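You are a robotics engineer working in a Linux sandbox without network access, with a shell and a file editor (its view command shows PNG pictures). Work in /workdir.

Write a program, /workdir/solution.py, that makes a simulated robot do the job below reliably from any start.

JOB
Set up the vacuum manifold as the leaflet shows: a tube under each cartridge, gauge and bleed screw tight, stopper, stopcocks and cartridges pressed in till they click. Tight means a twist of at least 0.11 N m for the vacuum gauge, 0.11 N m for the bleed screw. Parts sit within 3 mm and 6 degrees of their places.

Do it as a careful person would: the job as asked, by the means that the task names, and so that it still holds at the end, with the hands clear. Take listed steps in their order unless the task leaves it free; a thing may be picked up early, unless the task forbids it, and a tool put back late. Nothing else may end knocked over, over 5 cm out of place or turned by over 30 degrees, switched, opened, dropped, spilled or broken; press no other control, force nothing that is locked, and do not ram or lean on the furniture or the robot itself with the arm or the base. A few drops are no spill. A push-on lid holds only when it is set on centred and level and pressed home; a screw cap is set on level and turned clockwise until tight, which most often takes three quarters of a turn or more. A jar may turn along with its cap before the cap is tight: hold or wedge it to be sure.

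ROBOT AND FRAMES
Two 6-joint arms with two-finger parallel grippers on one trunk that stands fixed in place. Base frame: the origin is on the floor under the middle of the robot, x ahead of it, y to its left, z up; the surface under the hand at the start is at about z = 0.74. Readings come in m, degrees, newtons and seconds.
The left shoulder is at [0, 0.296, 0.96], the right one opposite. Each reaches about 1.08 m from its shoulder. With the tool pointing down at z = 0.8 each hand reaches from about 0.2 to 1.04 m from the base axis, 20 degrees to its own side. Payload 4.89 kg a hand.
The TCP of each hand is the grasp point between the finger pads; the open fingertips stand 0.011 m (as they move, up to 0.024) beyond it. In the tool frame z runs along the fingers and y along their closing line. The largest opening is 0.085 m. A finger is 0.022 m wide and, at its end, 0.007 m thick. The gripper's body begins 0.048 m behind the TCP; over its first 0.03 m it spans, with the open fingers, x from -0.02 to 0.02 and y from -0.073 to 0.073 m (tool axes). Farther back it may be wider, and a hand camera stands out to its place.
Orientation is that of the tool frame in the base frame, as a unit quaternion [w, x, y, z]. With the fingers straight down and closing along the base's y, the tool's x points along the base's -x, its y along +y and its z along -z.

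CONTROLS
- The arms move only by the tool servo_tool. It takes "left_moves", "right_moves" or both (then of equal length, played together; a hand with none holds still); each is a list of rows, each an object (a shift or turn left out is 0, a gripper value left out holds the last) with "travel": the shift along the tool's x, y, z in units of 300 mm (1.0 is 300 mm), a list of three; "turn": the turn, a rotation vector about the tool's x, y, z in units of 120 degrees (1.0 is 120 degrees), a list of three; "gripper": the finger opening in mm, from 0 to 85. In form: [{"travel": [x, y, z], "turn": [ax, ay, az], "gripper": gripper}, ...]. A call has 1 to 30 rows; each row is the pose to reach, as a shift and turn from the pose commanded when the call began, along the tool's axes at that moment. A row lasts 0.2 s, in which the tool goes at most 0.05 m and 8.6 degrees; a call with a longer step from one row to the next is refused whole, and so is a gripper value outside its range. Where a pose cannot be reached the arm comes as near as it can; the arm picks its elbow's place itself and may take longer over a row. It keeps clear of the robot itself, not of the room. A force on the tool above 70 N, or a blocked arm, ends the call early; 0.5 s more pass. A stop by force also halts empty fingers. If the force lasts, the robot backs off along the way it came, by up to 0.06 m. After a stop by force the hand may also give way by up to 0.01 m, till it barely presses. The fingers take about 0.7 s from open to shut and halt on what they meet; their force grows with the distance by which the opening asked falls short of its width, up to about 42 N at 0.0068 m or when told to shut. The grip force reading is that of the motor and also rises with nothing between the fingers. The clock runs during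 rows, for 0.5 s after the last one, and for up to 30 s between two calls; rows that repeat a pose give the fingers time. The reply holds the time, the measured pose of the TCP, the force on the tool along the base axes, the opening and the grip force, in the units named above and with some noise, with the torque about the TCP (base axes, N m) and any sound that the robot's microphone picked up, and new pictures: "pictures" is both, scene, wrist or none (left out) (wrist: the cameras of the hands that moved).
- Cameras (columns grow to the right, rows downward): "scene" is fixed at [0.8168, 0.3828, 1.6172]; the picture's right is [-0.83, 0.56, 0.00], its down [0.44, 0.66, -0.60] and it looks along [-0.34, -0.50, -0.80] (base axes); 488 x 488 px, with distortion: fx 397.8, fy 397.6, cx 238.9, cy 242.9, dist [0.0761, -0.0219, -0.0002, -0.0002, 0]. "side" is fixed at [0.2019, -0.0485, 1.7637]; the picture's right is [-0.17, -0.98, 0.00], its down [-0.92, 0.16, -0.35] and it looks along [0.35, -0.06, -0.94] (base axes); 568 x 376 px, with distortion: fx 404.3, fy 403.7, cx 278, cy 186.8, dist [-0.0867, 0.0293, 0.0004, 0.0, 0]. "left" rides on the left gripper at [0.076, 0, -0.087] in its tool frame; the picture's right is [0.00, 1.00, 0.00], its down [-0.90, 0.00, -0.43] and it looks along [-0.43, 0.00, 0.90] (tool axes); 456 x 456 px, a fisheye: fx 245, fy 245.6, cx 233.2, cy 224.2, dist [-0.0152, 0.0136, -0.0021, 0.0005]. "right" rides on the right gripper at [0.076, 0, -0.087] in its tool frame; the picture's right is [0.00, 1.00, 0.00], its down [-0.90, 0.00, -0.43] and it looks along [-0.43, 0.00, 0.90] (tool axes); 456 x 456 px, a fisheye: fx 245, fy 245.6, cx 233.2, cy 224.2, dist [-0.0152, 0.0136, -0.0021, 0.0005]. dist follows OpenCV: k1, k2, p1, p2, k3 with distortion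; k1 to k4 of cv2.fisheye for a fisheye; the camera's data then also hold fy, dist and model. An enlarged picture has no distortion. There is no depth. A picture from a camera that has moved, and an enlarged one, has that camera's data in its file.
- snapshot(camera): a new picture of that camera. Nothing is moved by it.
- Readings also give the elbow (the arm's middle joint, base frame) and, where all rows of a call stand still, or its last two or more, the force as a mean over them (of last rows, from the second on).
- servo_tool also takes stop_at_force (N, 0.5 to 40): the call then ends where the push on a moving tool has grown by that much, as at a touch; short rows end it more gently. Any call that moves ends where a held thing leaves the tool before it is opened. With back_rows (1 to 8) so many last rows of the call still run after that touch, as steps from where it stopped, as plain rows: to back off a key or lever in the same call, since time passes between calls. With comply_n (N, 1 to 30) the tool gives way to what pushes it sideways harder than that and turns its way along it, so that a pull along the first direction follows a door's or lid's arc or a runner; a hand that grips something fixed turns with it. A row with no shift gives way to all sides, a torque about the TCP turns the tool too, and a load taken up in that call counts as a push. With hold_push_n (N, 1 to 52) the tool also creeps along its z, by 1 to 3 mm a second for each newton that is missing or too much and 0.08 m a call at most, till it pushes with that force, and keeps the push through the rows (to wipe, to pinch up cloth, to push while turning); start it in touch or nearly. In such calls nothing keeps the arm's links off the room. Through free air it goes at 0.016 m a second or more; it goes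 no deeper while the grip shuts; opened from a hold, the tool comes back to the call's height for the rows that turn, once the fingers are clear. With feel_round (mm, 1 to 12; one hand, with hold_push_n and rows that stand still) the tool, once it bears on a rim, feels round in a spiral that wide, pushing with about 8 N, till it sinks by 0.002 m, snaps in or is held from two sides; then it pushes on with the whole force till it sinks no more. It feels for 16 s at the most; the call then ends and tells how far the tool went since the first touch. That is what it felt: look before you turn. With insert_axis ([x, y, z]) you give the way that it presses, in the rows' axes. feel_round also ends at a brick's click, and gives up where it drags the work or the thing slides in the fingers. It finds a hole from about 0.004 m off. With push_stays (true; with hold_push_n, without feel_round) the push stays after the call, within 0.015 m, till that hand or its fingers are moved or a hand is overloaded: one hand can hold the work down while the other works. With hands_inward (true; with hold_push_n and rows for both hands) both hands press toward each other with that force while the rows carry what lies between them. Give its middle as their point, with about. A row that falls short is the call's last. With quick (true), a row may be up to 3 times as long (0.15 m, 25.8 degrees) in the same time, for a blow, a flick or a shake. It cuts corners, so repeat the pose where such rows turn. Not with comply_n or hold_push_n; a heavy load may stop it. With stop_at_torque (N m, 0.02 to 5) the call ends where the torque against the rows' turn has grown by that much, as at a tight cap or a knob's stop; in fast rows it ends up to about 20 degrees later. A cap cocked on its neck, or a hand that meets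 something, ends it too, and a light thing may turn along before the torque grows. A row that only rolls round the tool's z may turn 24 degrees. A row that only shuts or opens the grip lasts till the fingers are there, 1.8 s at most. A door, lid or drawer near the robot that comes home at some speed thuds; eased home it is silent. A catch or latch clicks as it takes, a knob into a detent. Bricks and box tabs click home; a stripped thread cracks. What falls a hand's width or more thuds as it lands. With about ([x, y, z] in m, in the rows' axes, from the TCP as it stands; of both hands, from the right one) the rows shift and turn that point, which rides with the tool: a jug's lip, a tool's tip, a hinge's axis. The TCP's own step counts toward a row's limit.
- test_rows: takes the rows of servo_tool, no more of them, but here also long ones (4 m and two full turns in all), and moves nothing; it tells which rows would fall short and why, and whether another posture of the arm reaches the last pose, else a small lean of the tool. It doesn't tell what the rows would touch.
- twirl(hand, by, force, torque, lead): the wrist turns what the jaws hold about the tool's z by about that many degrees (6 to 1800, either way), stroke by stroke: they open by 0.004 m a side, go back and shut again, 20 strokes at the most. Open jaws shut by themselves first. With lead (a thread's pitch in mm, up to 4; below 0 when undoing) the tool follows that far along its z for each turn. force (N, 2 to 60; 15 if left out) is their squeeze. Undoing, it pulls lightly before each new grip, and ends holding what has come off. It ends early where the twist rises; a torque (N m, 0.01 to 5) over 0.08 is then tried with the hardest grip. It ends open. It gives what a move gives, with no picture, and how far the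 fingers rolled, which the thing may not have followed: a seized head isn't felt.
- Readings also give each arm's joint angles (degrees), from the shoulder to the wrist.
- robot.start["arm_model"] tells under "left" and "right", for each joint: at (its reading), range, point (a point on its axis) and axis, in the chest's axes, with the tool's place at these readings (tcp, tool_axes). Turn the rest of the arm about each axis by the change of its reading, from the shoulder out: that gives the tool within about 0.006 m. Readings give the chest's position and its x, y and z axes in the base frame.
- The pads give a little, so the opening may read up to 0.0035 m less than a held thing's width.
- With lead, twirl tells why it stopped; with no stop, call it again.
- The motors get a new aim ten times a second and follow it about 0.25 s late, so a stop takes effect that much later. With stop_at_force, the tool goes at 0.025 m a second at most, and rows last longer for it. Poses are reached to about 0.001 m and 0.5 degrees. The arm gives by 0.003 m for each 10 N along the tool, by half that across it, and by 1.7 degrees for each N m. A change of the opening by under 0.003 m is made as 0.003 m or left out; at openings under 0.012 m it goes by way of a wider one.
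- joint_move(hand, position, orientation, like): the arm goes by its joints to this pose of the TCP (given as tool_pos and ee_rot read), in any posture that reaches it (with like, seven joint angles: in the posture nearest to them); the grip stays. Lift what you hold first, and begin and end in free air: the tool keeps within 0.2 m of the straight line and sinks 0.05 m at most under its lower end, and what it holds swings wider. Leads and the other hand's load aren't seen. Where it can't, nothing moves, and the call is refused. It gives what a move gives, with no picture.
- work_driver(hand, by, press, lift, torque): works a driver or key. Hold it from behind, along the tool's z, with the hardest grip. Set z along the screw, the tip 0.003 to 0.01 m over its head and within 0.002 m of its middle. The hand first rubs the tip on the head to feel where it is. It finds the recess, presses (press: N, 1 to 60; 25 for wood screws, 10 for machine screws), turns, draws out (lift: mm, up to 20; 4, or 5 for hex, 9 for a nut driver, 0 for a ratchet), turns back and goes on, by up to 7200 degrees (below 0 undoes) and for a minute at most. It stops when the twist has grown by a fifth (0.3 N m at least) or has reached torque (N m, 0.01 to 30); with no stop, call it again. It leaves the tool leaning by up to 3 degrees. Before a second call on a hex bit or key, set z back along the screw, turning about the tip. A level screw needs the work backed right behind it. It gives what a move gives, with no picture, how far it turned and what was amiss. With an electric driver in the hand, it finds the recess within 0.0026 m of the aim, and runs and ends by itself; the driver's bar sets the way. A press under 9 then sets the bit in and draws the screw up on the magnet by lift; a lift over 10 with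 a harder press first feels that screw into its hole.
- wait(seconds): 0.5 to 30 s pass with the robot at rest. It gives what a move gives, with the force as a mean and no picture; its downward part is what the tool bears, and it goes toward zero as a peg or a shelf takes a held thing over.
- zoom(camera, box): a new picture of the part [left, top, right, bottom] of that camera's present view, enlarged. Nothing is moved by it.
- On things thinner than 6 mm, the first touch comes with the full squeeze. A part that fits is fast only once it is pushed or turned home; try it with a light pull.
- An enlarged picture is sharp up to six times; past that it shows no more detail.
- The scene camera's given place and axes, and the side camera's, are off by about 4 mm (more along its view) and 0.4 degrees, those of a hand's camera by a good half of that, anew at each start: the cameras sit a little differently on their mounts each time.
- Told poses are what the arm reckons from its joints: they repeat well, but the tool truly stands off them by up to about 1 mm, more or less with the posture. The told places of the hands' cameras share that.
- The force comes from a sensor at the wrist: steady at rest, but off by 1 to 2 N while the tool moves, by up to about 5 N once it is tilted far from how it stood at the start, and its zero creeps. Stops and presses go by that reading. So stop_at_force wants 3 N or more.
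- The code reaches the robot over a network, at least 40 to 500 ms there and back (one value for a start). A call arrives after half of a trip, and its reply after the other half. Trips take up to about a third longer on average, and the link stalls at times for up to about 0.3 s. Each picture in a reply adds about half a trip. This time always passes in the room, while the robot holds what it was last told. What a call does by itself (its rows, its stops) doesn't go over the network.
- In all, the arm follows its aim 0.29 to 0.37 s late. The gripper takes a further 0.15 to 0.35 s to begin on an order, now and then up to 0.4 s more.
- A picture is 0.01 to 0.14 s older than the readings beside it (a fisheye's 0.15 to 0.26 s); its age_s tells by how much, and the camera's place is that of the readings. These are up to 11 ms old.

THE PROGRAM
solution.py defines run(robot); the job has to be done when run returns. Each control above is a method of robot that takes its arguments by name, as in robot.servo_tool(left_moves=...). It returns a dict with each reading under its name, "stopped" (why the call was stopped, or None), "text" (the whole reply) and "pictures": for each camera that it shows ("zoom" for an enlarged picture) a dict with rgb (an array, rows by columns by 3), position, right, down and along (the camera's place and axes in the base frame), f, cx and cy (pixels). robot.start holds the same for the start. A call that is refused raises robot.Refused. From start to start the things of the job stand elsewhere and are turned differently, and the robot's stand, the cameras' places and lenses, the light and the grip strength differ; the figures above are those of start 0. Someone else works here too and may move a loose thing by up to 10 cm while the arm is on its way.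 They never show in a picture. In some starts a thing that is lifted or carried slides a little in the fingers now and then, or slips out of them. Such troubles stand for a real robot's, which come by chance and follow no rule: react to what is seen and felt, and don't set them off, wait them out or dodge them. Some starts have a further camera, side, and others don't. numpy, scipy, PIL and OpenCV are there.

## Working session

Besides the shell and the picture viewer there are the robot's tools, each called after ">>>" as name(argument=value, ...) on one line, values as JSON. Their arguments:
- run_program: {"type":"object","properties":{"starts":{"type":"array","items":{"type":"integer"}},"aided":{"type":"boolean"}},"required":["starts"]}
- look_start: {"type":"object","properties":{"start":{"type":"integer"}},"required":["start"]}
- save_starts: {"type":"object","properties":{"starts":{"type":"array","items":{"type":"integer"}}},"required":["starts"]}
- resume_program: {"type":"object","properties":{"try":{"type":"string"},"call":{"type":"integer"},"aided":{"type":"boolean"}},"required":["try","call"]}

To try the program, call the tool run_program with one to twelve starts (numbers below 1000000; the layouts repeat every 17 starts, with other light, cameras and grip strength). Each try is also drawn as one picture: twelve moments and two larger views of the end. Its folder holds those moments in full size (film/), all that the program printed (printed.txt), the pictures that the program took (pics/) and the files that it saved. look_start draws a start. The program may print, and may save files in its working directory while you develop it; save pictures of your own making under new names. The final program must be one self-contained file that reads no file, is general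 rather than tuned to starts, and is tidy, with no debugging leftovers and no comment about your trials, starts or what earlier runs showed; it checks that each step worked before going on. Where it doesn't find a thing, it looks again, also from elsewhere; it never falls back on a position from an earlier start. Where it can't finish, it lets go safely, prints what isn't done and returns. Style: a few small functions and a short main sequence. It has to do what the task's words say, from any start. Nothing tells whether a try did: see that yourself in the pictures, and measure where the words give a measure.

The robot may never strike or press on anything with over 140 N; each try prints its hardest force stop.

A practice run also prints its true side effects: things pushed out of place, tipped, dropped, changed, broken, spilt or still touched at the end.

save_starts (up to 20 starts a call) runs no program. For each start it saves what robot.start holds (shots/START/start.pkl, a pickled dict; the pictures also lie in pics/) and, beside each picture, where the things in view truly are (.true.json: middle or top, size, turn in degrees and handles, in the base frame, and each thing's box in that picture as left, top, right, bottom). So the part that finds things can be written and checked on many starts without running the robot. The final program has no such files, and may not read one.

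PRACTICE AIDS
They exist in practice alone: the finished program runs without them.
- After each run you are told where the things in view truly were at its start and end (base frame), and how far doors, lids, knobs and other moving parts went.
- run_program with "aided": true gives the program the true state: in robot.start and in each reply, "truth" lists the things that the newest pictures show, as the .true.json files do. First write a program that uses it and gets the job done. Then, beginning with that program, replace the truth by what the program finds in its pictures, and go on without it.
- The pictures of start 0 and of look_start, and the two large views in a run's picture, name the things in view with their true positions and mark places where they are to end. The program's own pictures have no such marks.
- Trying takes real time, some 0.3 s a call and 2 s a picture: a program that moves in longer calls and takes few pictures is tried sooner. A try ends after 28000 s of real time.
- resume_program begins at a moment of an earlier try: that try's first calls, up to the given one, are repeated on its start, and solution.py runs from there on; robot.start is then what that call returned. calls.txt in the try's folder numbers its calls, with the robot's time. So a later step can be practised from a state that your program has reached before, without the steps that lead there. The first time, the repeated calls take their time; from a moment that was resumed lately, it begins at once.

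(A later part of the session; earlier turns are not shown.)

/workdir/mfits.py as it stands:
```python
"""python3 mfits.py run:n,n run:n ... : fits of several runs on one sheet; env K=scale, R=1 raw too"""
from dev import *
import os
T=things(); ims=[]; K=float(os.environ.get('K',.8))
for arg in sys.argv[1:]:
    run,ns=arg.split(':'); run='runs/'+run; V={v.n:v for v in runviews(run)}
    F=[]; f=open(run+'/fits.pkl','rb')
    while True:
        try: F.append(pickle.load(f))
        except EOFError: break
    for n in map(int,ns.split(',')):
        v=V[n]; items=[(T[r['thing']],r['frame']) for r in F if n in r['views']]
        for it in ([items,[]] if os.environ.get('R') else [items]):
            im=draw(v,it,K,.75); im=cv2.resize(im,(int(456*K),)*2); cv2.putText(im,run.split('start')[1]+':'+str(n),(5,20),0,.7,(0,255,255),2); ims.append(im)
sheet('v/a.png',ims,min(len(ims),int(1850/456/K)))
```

View /workdir/v/a.png

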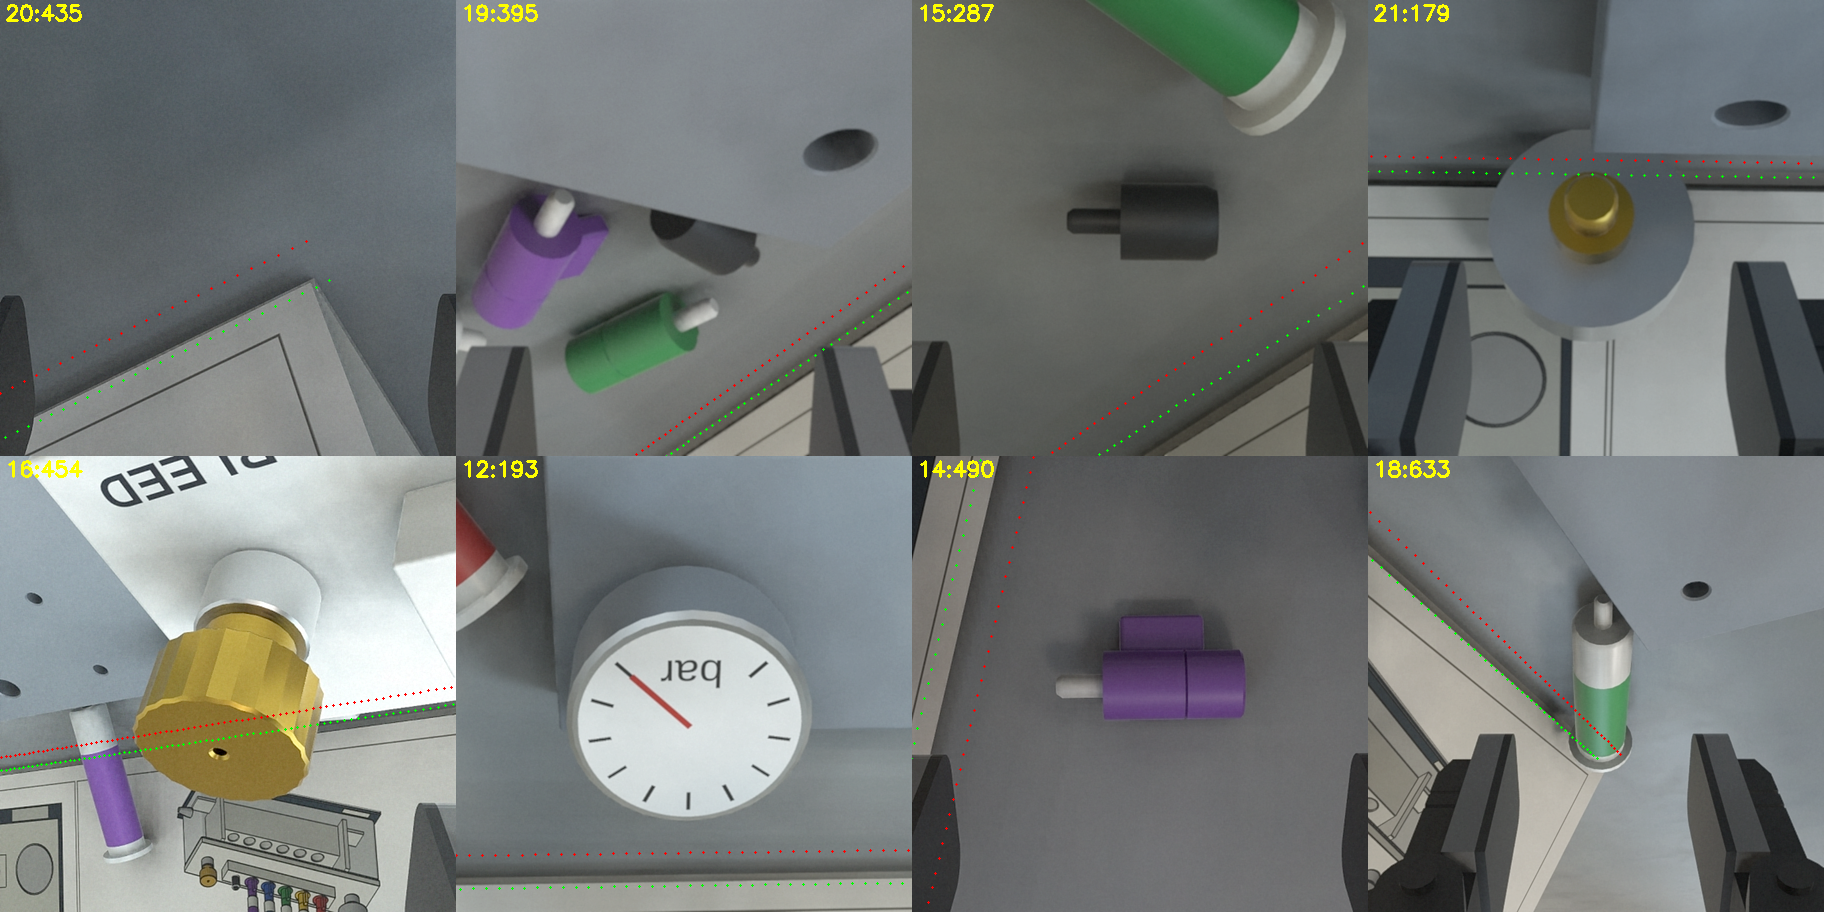

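```bash
cd /workdir && Z=1 ./lg 028_start18 "===== red stopcock" 90 130 | grep -B9 "not seen" | grep -E "zoom|^##" | tr '\n' ';' | cut -c1-900; echo; Z=1 ./lg 028_start15 "===== purple stopcock" 120 130 | grep -E "zoom|^##" | tr '\n' ';' | cut -c1-2200; echo; echo; Z=1 ./lg 028_start21 "===== gauge" 75 130 | cut -c1-130
```

```text
## slid 5 0.58 d[0.6 1.0 1.1 | 0.1 8.6 0.1];350 zoom r f=704;## held red stopcock 0.49 d[-0.0 -0.2 -0.1 | 0.1 0.0 0.0] gap 4.50;352 zoom l f=906;354 zoom l f=936;## offered red stopcock 0.28 d[0.1 2.6 -5.7 | 2.6 0.2 7.6];## TROUBLE the red stopcock is not seen in the other hand;358 zoom r f=701;## held red stopcock 0.59 d[-0.0 -0.0 0.3 | 0.0 0.0 0.0] gap 4.50;360 zoom l f=908;362 zoom l f=938;## offered red stopcock 0.27 d[0.2 0.6 -5.7 | 0.8 0.1 11.7];## TROUBLE the red stopcock is not seen in the other hand;366 zoom r f=701;## held red stopcock 0.58 d[-0.0 -0.1 0.5 | 0.0 0.0 0.0] gap 4.50;368 zoom l f=916;370 zoom l f=930;## offered red stopcock 0.27 d[0.3 1.9 -6.1 | 2.4 0.2 8.3];## TROUBLE the red stopcock is not seen in the other hand;

## ===== purple stopcock call 616 t 1946.90;## plan purple stopcock right pass w 4.30 room 27.13 (878.5 -471.2 769.1 143.6 160.9);619 zoom r f=819;621 zoom r f=840;## measure purple stopcock 0.63 0.60 0.63 0.60 (875.3 -473.6 745.3 -130.4 90.1) was (875.7 -475.1 746.5 -129.6 90.0);## plan purple stopcock right pass w 4.30 room 25.37 (878.2 -469.7 768.0 142.7 160.8);628 zoom r f=601;## held purple stopcock 0.65 d[0.0 -0.2 -1.3 | 0.2 0.0 -0.0] gap 4.40;630 zoom r f=592;## held purple stopcock 0.29 d[0.0 0.1 1.0 | -0.0 -0.0 0.1] gap 4.00;632 zoom l f=907;634 zoom l f=936;## offered purple stopcock 0.28 d[-3.4 4.0 -2.9 | 4.6 4.2 2.3];## TROUBLE the purple stopcock is not seen in the other hand;635 zoom r f=600;##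 held purple stopcock 0.27 d[0.0 0.0 1.6 | -0.0 -0.0 0.1] gap 4.00;638 zoom r f=606;## held purple stopcock 0.25 d[0.0 -0.0 2.2 | -0.0 -0.0 -0.1] gap 4.00;## slid 0 0.37 d[-0.2 0.0 -6.0 | -0.1 -11.1 -0.3];640 zoom l f=906;642 zoom l f=928;## offered purple stopcock 0.41 d[-3.2 4.5 -2.8 | 2.0 1.8 -9.1];651 zoom l f=507;652 zoom l f=399;## carrier lid 0.82 (818.3 -9.9 830.5 -89.2 0.0) d[-0.1 0.1 0.1 | -0.0 0.0 -0.0];653 zoom l f=665;## held purple stopcock 0.48 d[0.0 -0.5 -1.2 | 0.0 0.0 -7.1] gap 20.40;## touch purple stopcock 8.44;## felt purple stopcock 6.04 d[-0.3 -0.3 -6.0 | -0.3 0.1 2.1];## TROUBLE the purple stopcock caught on its way in;659 zoom l f=485;660 zoom l f=391;## carrier lid 0.81 (818.3 -10.5 830.5 -89.1 0.0) d[0.6 0.0 -0.0 | -0.0 0.0 0.0];661 zoom l f=663;## held purple stopcock 0.45 d[0.0 -0.3 0.6 | 0.1 0.0 -2.4] gap 20.00;## slid 0 0.56 d[0.0 -0.4 1.4 | 0.0 12.9 -7.7];## touch purple stopcock 6.55;## felt purple stopcock 4.55 d[-3.8 3.5 -3.8 | 1.1 1.2 0.5];## pressed purple stopcock 18 4.45 False;## pressed purple stopcock 26 4.15 False;## touch None -4.58;## pressed top purple stopcock -4.58 False;## TROUBLE the purple stopcock did not click;## plan purple stopcock right seat w 20 room 9.00 (815.4 -52.5 892.6 90.9 180.0);674 zoom r f=898;676 zoom r f=939;## measure purple stopcock 0.19 0.18 0.26 0.19 (813.5 -53.3 843.5 -140.5 22.7) was (818.9 -52.5 851.5 -179.1 0.0);## TROUBLE the purple stopcock is not where it was;678 zoom r f=241;## plan


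## ===== gauge call 176 t 358.30
## plan gauge right pass w 16 room 1.81 (732.3 -376.0 770.0 -177.3 134.8)
177 363.5s l n16 -> (399.0 340.7 1098.7 -180.0 179.8) gap 45.6 F[0.6 0.1 0.5] 
178 367.7s r n17 -> (699.2 -376.9 800.9 -177.4 135.0) gap 36.7 F[0.7 1.3 1. ] 
179 zoom r f=930
180 369.6s r n5 -> (686.2 -327.4 812.1 -177.4 135.0) gap 36.7 F[0.5 0.9 0.9] 
181 zoom r f=962
## measure gauge 0.58 0.58 0.58 0.58 (741.2 -376.0 758.9 -2.8 89.8) was (740.9 -375.6 760.1 -2.1 89.8)
## plan gauge right shift w 40 room 3.41 (766.2 -375.1 774.3 -178.0 179.8)
182 374.4s r n12 -> (765.6 -374.6 818.5 -177.9 179.6) gap 59.5 F[0.6 0. 0.6] 
183 zoom r f=837
184 376.2s r n5 -> (763.7 -324.7 833.8 -177.9 179.6) gap 59.5 F[0.7 0. 0.3] 
185 zoom r f=855
## measure gauge 0.59 0.59 0.60 0.59 (740.1 -376.1 759.4 -2.4 89.8) was (741.2 -376.0 758.9 -2.8 89.8)
## plan gauge right shift w 40 room 4.47 (765.1 -375.0 774.9 -177.6 179.8)
186 379.5s r n5 -> (764.5 -374.7 818.9 -177.9 179.6) gap 49.6 F[1. 0.8 0.6] 
187 381.8s r n8 saf=8 -> (764.8 -374.7 782.7 -177.9 179.6) gap 49.6 F[ 0.7 -0.1 0.8] 
188 383.7s r n6 saf=6 -> (764.9 -374.7 774.7 -177.4 179.7) gap 49.6 F[0.6 0.3 0.5] 
189 385.9s r n2 -> (764.9 -374.7 774.9 -177.4 179.7) gap 39.1 F[0.4 0.2 0.6] 
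190 387.3s r n3 -> (764.6 -374.6 788.2 -177.4 179.7) gap 39.1 F[ 0.6 0.2 -0.5] 
191 389.2s r n6 -> (764.8 -375.0 833.5 -177.4 179.8) gap 39.1 F[ 0.9 -0.2 -0.4] 
192 393.7s r n16 -> (744.3 -98.1 815.7 -87.6 179.7) gap 39.1 F[0.8 0.1 0.3] 
193 398.9s r n24 saf=4 -> (743.7 -98.8 774.9 -87.6 179.7) gap 39.1 F[0.9 0.4 1.3] STOP 23 force |
194 400.4s r n2 -> (743.7 -98.8 774.9 -87.6 179.7) gap 50.0 F[0.9 0.1 1. ] 
195 402.5s r n7 -> (743.6 -98.8 840.0 -87.6 179.7) gap 50.0 F[0.8 0. 0.2] 
## plan gauge right pass w 16 room 4.75 (743.5 -132.0 769.8 -75.9 133.8)
196 406.4s r n10 -> (738.5 -164.7 800.7 -75.8 133.7) gap 36.0 F[ 2. -0.9 1.1] 
197 zoom r f=923
198 408.2s r n5 -> (687.7 -177.2 800.6 -75.9 133.9) gap 36.0 F[ 1.9 -0.5 0.3] 
199 zoom r f=973
## measure gauge 0.59 0.59 0.59 0.59 (744.3 -122.8 758.8 2.2 90.0) was (745.2 -123.3 760.1 2.4 90.0)
## plan gauge right pass w 16 room 3.27 (742.6 -131.5 768.5 -76.0 133.8)
200 411.4s r n5 -> (737.2 -163.6 799.6 -75.9 133.9) gap 25.8 F[ 1.3 -1.3 0.7] 
201 413.7s r n8 saf=8 -> (741.2 -137.3 774.5 -75.9 133.9) gap 25.8 F[ 1.5 -1.6 2.9] 
202 415.4s r n7 saf=6 -> (742.2 -131.2 772.6 -76.1 133.6) gap 25.8 F[ 1.9 -0.7 3. ] STOP 6 force |
203 416.6s r n2 -> (742.5 -131.6 772.7 -76.0 133.6) gap 25.8 F[ 1.6 -0.9 1.4] 
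204 418.1s r n4 -> (737.2 -164.0 799.1 -76.1 133.6) gap 25.8 F[ 1.9 -1.1 0.3] 
## TROUBLE the fingers did not close on the gauge
## plan gauge right pass w 16 room 6.27 (742.6 -131.5 768.5 104.0 133.8)
205 424.2s r n14 -> (737.6 -164.0 824.0 -177.7 133.8) gap 36.0 F[ 1.5 -1.1 0.6] 
206 427.8s r n14 -> (737.4 -163.3 799.3 103.9 134.0) gap 36.0 F[ 1.8 -1.5 0.4] 
207 zoom r f=865
208 429.6s r n5 -> (686.8 -176.4 799.6 103.9 134.0) gap 36.0 F[ 2.2 -0.9 0.6] 
209 zoom r f=895
## measure gauge 0.66 0.66 0.66 0.66 (744.0 -123.2 760.2 2.5 90.0) was (744.3 -122.8 758.8 2.2 90.0)
## plan gauge right pass w 16 room 6.96 (742.3 -131.8 769.8 104.2 133.8)
210 432.8s r n5 -> (737.4 -164.0 800.8 104.5 133.9) gap 25.8 F[ 1.2 -1.3 0.3] 
211 435.1s r n8 saf=8 -> (741.3 -137.6 775.5 104.5 133.9) gap 25.8 F[ 1.5 -1.3 0.8] 
212 436.9s r n7 saf=6 -> (742.0 -132.1 772.9 104.4 133.9) gap 25.8 F[ 1.3 -0.3 1.8] STOP 6 force |
213 438.1s r n2 -> (742.5 -132.8 772.9 104.4 133.9) gap 25.8 F[ 1.6 -0.5 1.7] 
214 439.6s r n4 -> (737.4 -164.3 801.0 104.3 133.5) gap 25.8 F[ 2.3 -1. 0.3] 
## TROUBLE the fingers did not close on the gauge
## plan gauge right pass w 16 room 6.96 (742.3 -131.8 769.8 104.2 133.8)
215 443.7s r n3 -> (737.4 -164.3 801.0 104.3 133.5) gap 36.0 F[ 2.2 -0.9 0.2] 
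216 zoom r f=873
217 445.5s r n5 -> (686.5 -177.4 800.7 104.3 133.5) gap 36.0 F[ 2.5 -0.9 -0.1] 
218 zoom r f=893
## measure gauge 0.62 0.62 0.62 0.62 (744.3 -122.8 759.2 2.5 90.0) was (744.0 -123.2 760.2 2.5 90.0)
## plan gauge right pass w 16 room 6.44 (742.6 -131.5 768.8 104.2 133.8)
## drag gauge right (743.1 -96.8 801.2 90.0 180.0) [ -4.72 109.9 0. ]
219 451.9s r n11 -> (743.2 -97.3 845.8 90.1 179.8) gap 0.0 F[ 1. -0.1 -0.1] 
220 453.4s r n4 -> (743.2 -97.3 813.6 90.1 179.8) gap 0.0 F[1. 0.2 0.4] 
221 456.0s r n16 saf=4 -> (743.0 -97.1 802.7 90.1 179.8) gap 0.0 F[0.7 0.3 1.2] STOP 10 force |
222 461.8s r n25 hold_push_n=5 insert_axis=[-0.002826848064408186, -1.9977724836806477e-06, 0.999996004455033] -> (738.4 12.4 771.
223 464.1s r n8 -> (738.5 12.5 831.7 90.1 179.7) gap 0.0 F[ 1. -0.3 -0.2] 
## plan gauge right pass w 16 room 38.44 (739.9 -22.2 769.0 92.5 135.0)
224 468.2s r n11 -> (741.4 -53.8 800.7 92.3 135.4) gap 36.0 F[ 1.9 -1. 0.1] 
225 zoom r f=865
226 470.0s r n5 -> (791.9 -62.2 811.8 92.3 135.4) gap 36.0 F[ 1.6 -1.2 0.1] 
227 zoom r f=892
## measure gauge 0.08 0.08 (738.5 -13.7 757.5 0.4 90.0) was (739.5 -13.6 759.2 2.5 90.0)
## TROUBLE the gauge is not where it was
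228 472.8s r n8 -> (738.5 -64.9 948.3 90.0 175.9) gap 85.3 F[ 1. -0.1 0. ] 
229 zoom r f=241
## plan gauge right pass w 16 room 42.99 (741.6 -66.7 786.0 85.2 165.0)
```

```bash
cd /workdir && K=1 python3 mfits.py 028_start21:197,207,209 028_start18:350,352,354 028_start15:628,630,632,634,640,653
```

```text
(no output)
```

View /workdir/v/a.png

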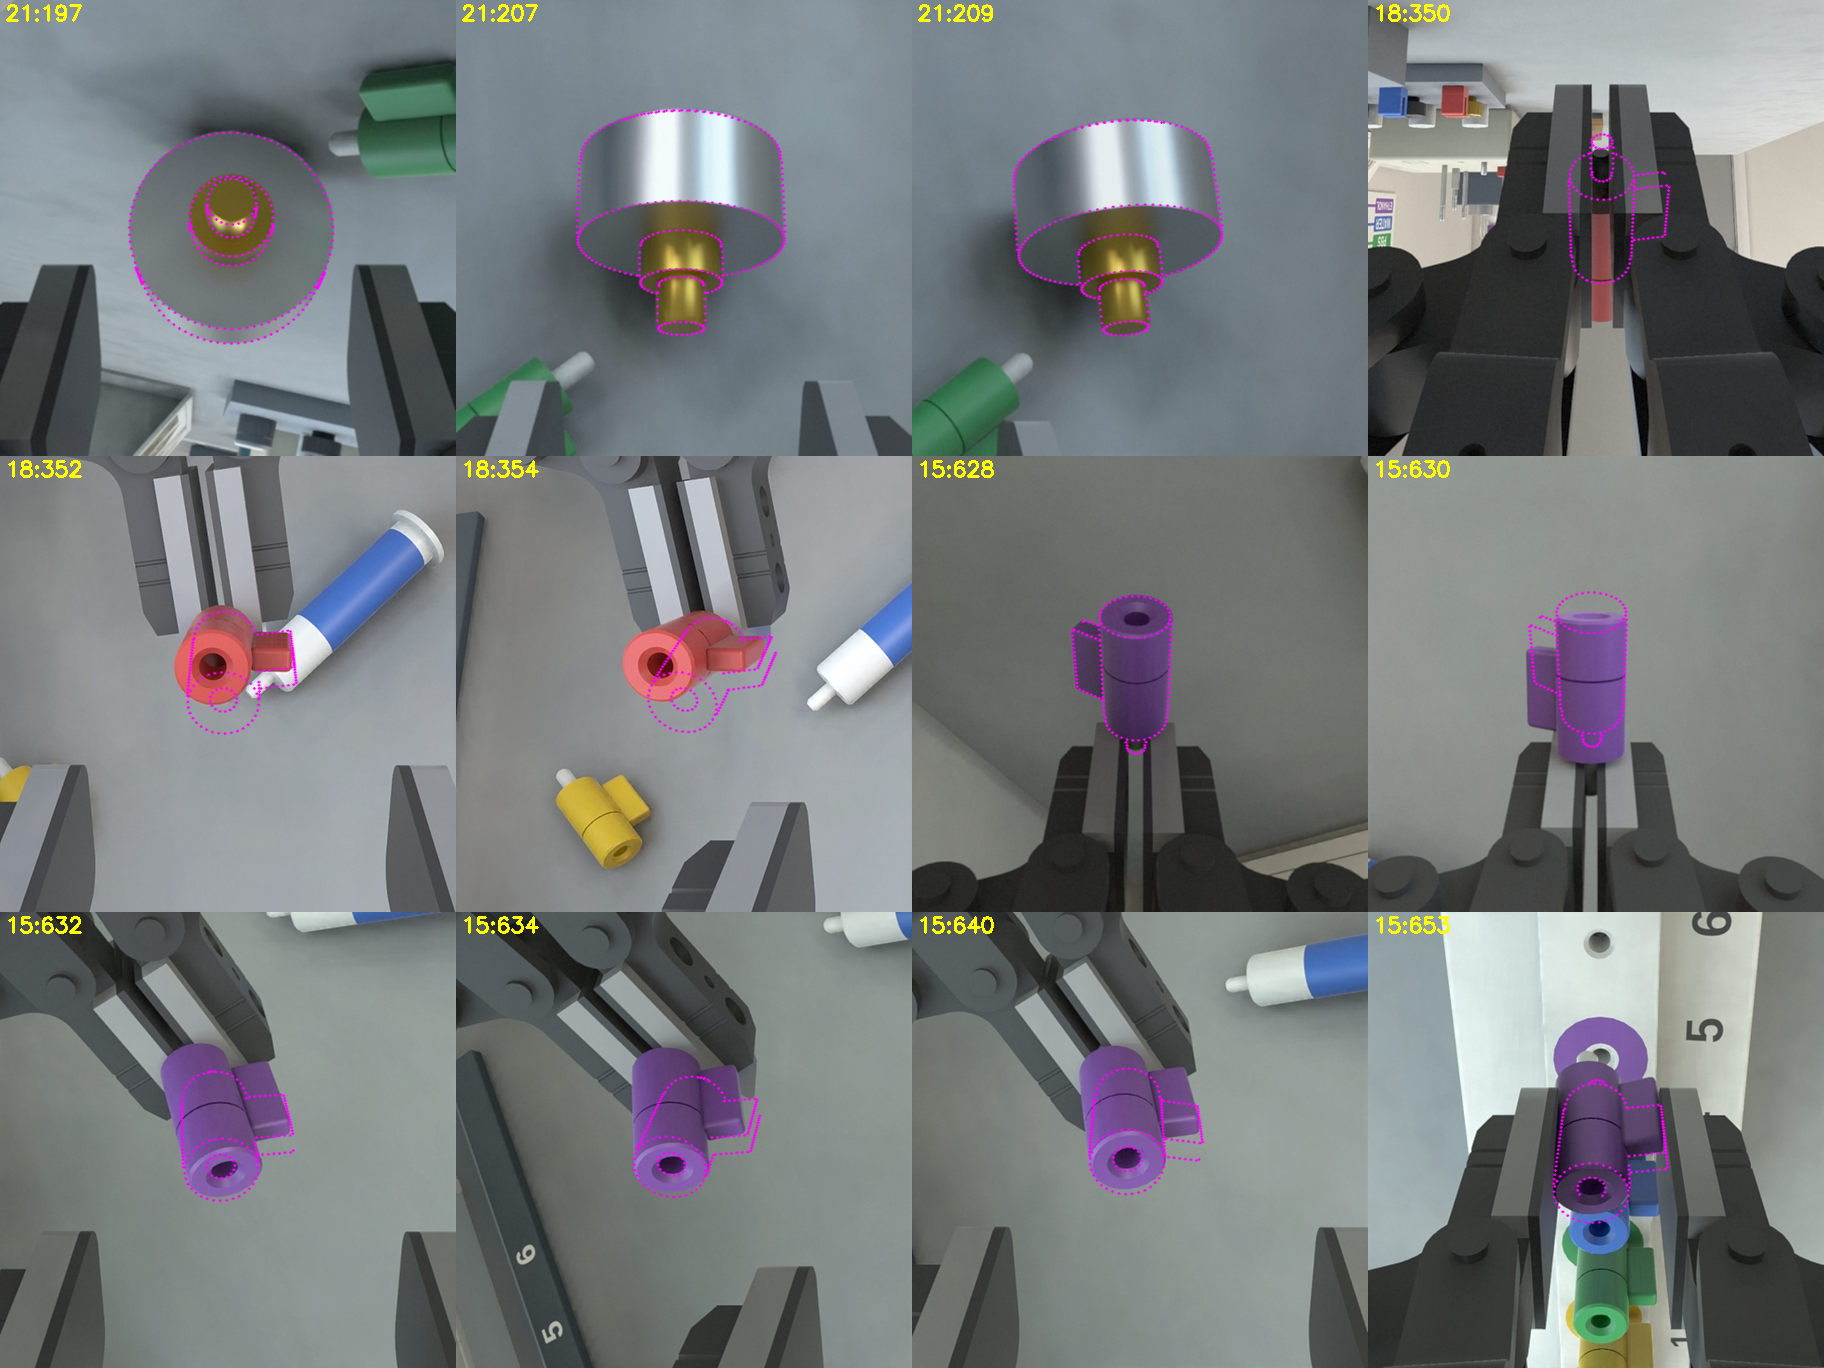

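```bash
cd /workdir && ./tr 028 11 14 15 16 | cut -c1-900; N=1 S=1 ./lg 028_start15 "TROUBLE the blue cartridge did not click" 200 130 | grep -E "blue cart|=====" | head -24; echo;  N=1 S=1 ./lg 028_start14 "TROUBLE the green cartridge did not click" 400 130 | grep -E "green cart|=====" | head -14
```

```text
S11 (L11): rack: tank gone@43 | bleed screw: ~ slipped@231 x2 | red stopcock: no grasp reaches ~@440 x2 | yellow stopcock: fingers did not close on ~@543, ~ does not sit right@578 | blue stopcock: fingers did not close on ~@641 x2, ~ gone@664 | purple stopcock: ~ does not sit right@737 | red cartridge: ~ did not click@790 | yellow cartridge: ~ does not sit right@841 | purple cartridge: ~ slipped@963
S14 (L14): gauge: left arm has no free way@186 x3, ~ gone@201 | bleed screw: ~ is not tight@261 | stopper: fingers did not close on ~@284, ~ gone@292 | green cartridge: ~ did not click@651, ~ gone@655, ~ was not found@723 x10
S15 (L15): gauge: ~ is not tight@235 | bleed screw: ~ is not tight@272 | purple stopcock: ~ is not seen in other hand@634, ~ caught on its way in@657, ~ did not click@671, ~ gone@676 | blue cartridge: ~ did not click@844, ~ gone@848, ~ was not found@912 x10
S16 (L16): rack: ~ gone@47, ~ does not sit right@87, ~ caught on its way in@127 | lid: ~ gone@253 | bleed screw: ~ slipped@315, fingers did not close on ~@339, ~ caught on its way in@372 x4, ~ is not tight@420, ~ slipped@432, ~ gone@436 x2, left arm has no free way@512
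## TROUBLE the blue cartridge did not click
## plan blue cartridge right seat w 15.50 room 9.36 (815.0 -36.6 935.5 -103.8 135.0)
## measure blue cartridge 0.32 0.33 0.32 0.31 (819.3 -16.0 875.3 76.2 0.0) was (818.1 -24.1 877.2 76.2 0.0)
## TROUBLE the blue cartridge is not where it was
## sight blue cartridge 0.35 (947.4 -44.9 739.6 149.6 19.6)
## sight blue cartridge 0.47 (964.3 98.7 745.5 179.8 55.7)
## sight blue cartridge 0.39 (806.5 275.6 848.7 -180.0 179.4)
## sight blue cartridge 0.38 (857.8 118.9 845.7 -103.5 87.5)
## sight blue cartridge 0.43 (829.4 -41.8 844.5 119.5 23.8)
## sight blue cartridge 0.38 (810.4 303.8 781.0 -44.7 67.1)
## sight blue cartridge 0.44 (819.2 313.0 786.9 -150.2 87.4)
## sight blue cartridge 0.44 (833.4 -108.5 844.7 89.8 26.2)
## sight blue cartridge 0.40 (1012.9 -121.4 742.5 -16.2 50.1)
## sight blue cartridge 0.42 (821.9 -2.3 845.5 0.0 0.7)
## TROUBLE the blue cartridge was not found
## sight blue cartridge 0.49 (983.9 -59.1 745.6 133.8 55.9)
## sight blue cartridge 0.46 (888.2 -28.4 742.0 0.0 28.0)
## sight blue cartridge 0.47 (964.6 99.4 745.2 179.4 55.4)
## sight blue cartridge 0.42 (834.2 18.3 852.0 75.0 26.9)
## sight blue cartridge 0.40 (797.7 330.2 781.7 -70.6 87.3)
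## sight blue cartridge 0.40 (829.7 -41.2 844.6 119.6 23.5)
## sight blue cartridge 0.44 (819.9 312.8 786.4 -150.4 87.3)
## sight blue cartridge 0.46 (833.2 -108.9 845.0 89.8 27.2)
## sight blue cartridge 0.39 (807.0 -42.2 909.6 119.8 123.5)

## TROUBLE the green cartridge did not click
## plan green cartridge left seat w 15.50 room 9.36 (722.7 -18.3 936.3 -104.0 135.0)
## measure green cartridge 0.37 0.30 0.33 0.34 (728.6 -2.2 881.5 79.7 22.6) was (725.8 -5.8 878.0 16.0 0.0)
## TROUBLE the green cartridge is not where it was
## sight green cartridge 0.45 (676.6 3.6 848.0 -14.9 53.1)
## sight green cartridge 0.43 (642.9 35.6 740.3 -0.7 21.4)
## sight green cartridge 0.45 (794.6 -30.1 740.0 30.2 64.3)
## sight green cartridge 0.35 (895.3 4.7 740.2 -163.6 48.4)
## sight green cartridge 0.44 (798.3 107.3 747.4 52.6 87.5)
## sight green cartridge 0.50 (806.2 -115.8 735.0 -59.5 32.5)
## sight green cartridge 0.43 (758.6 80.2 792.0 179.1 127.9)
## sight green cartridge 0.42 (758.3 -66.1 843.9 136.0 22.6)
## sight green cartridge 0.41 (875.0 -75.3 742.4 149.9 23.5)
## sight green cartridge 0.39 (719.0 -5.5 845.3 -104.7 25.6)
```

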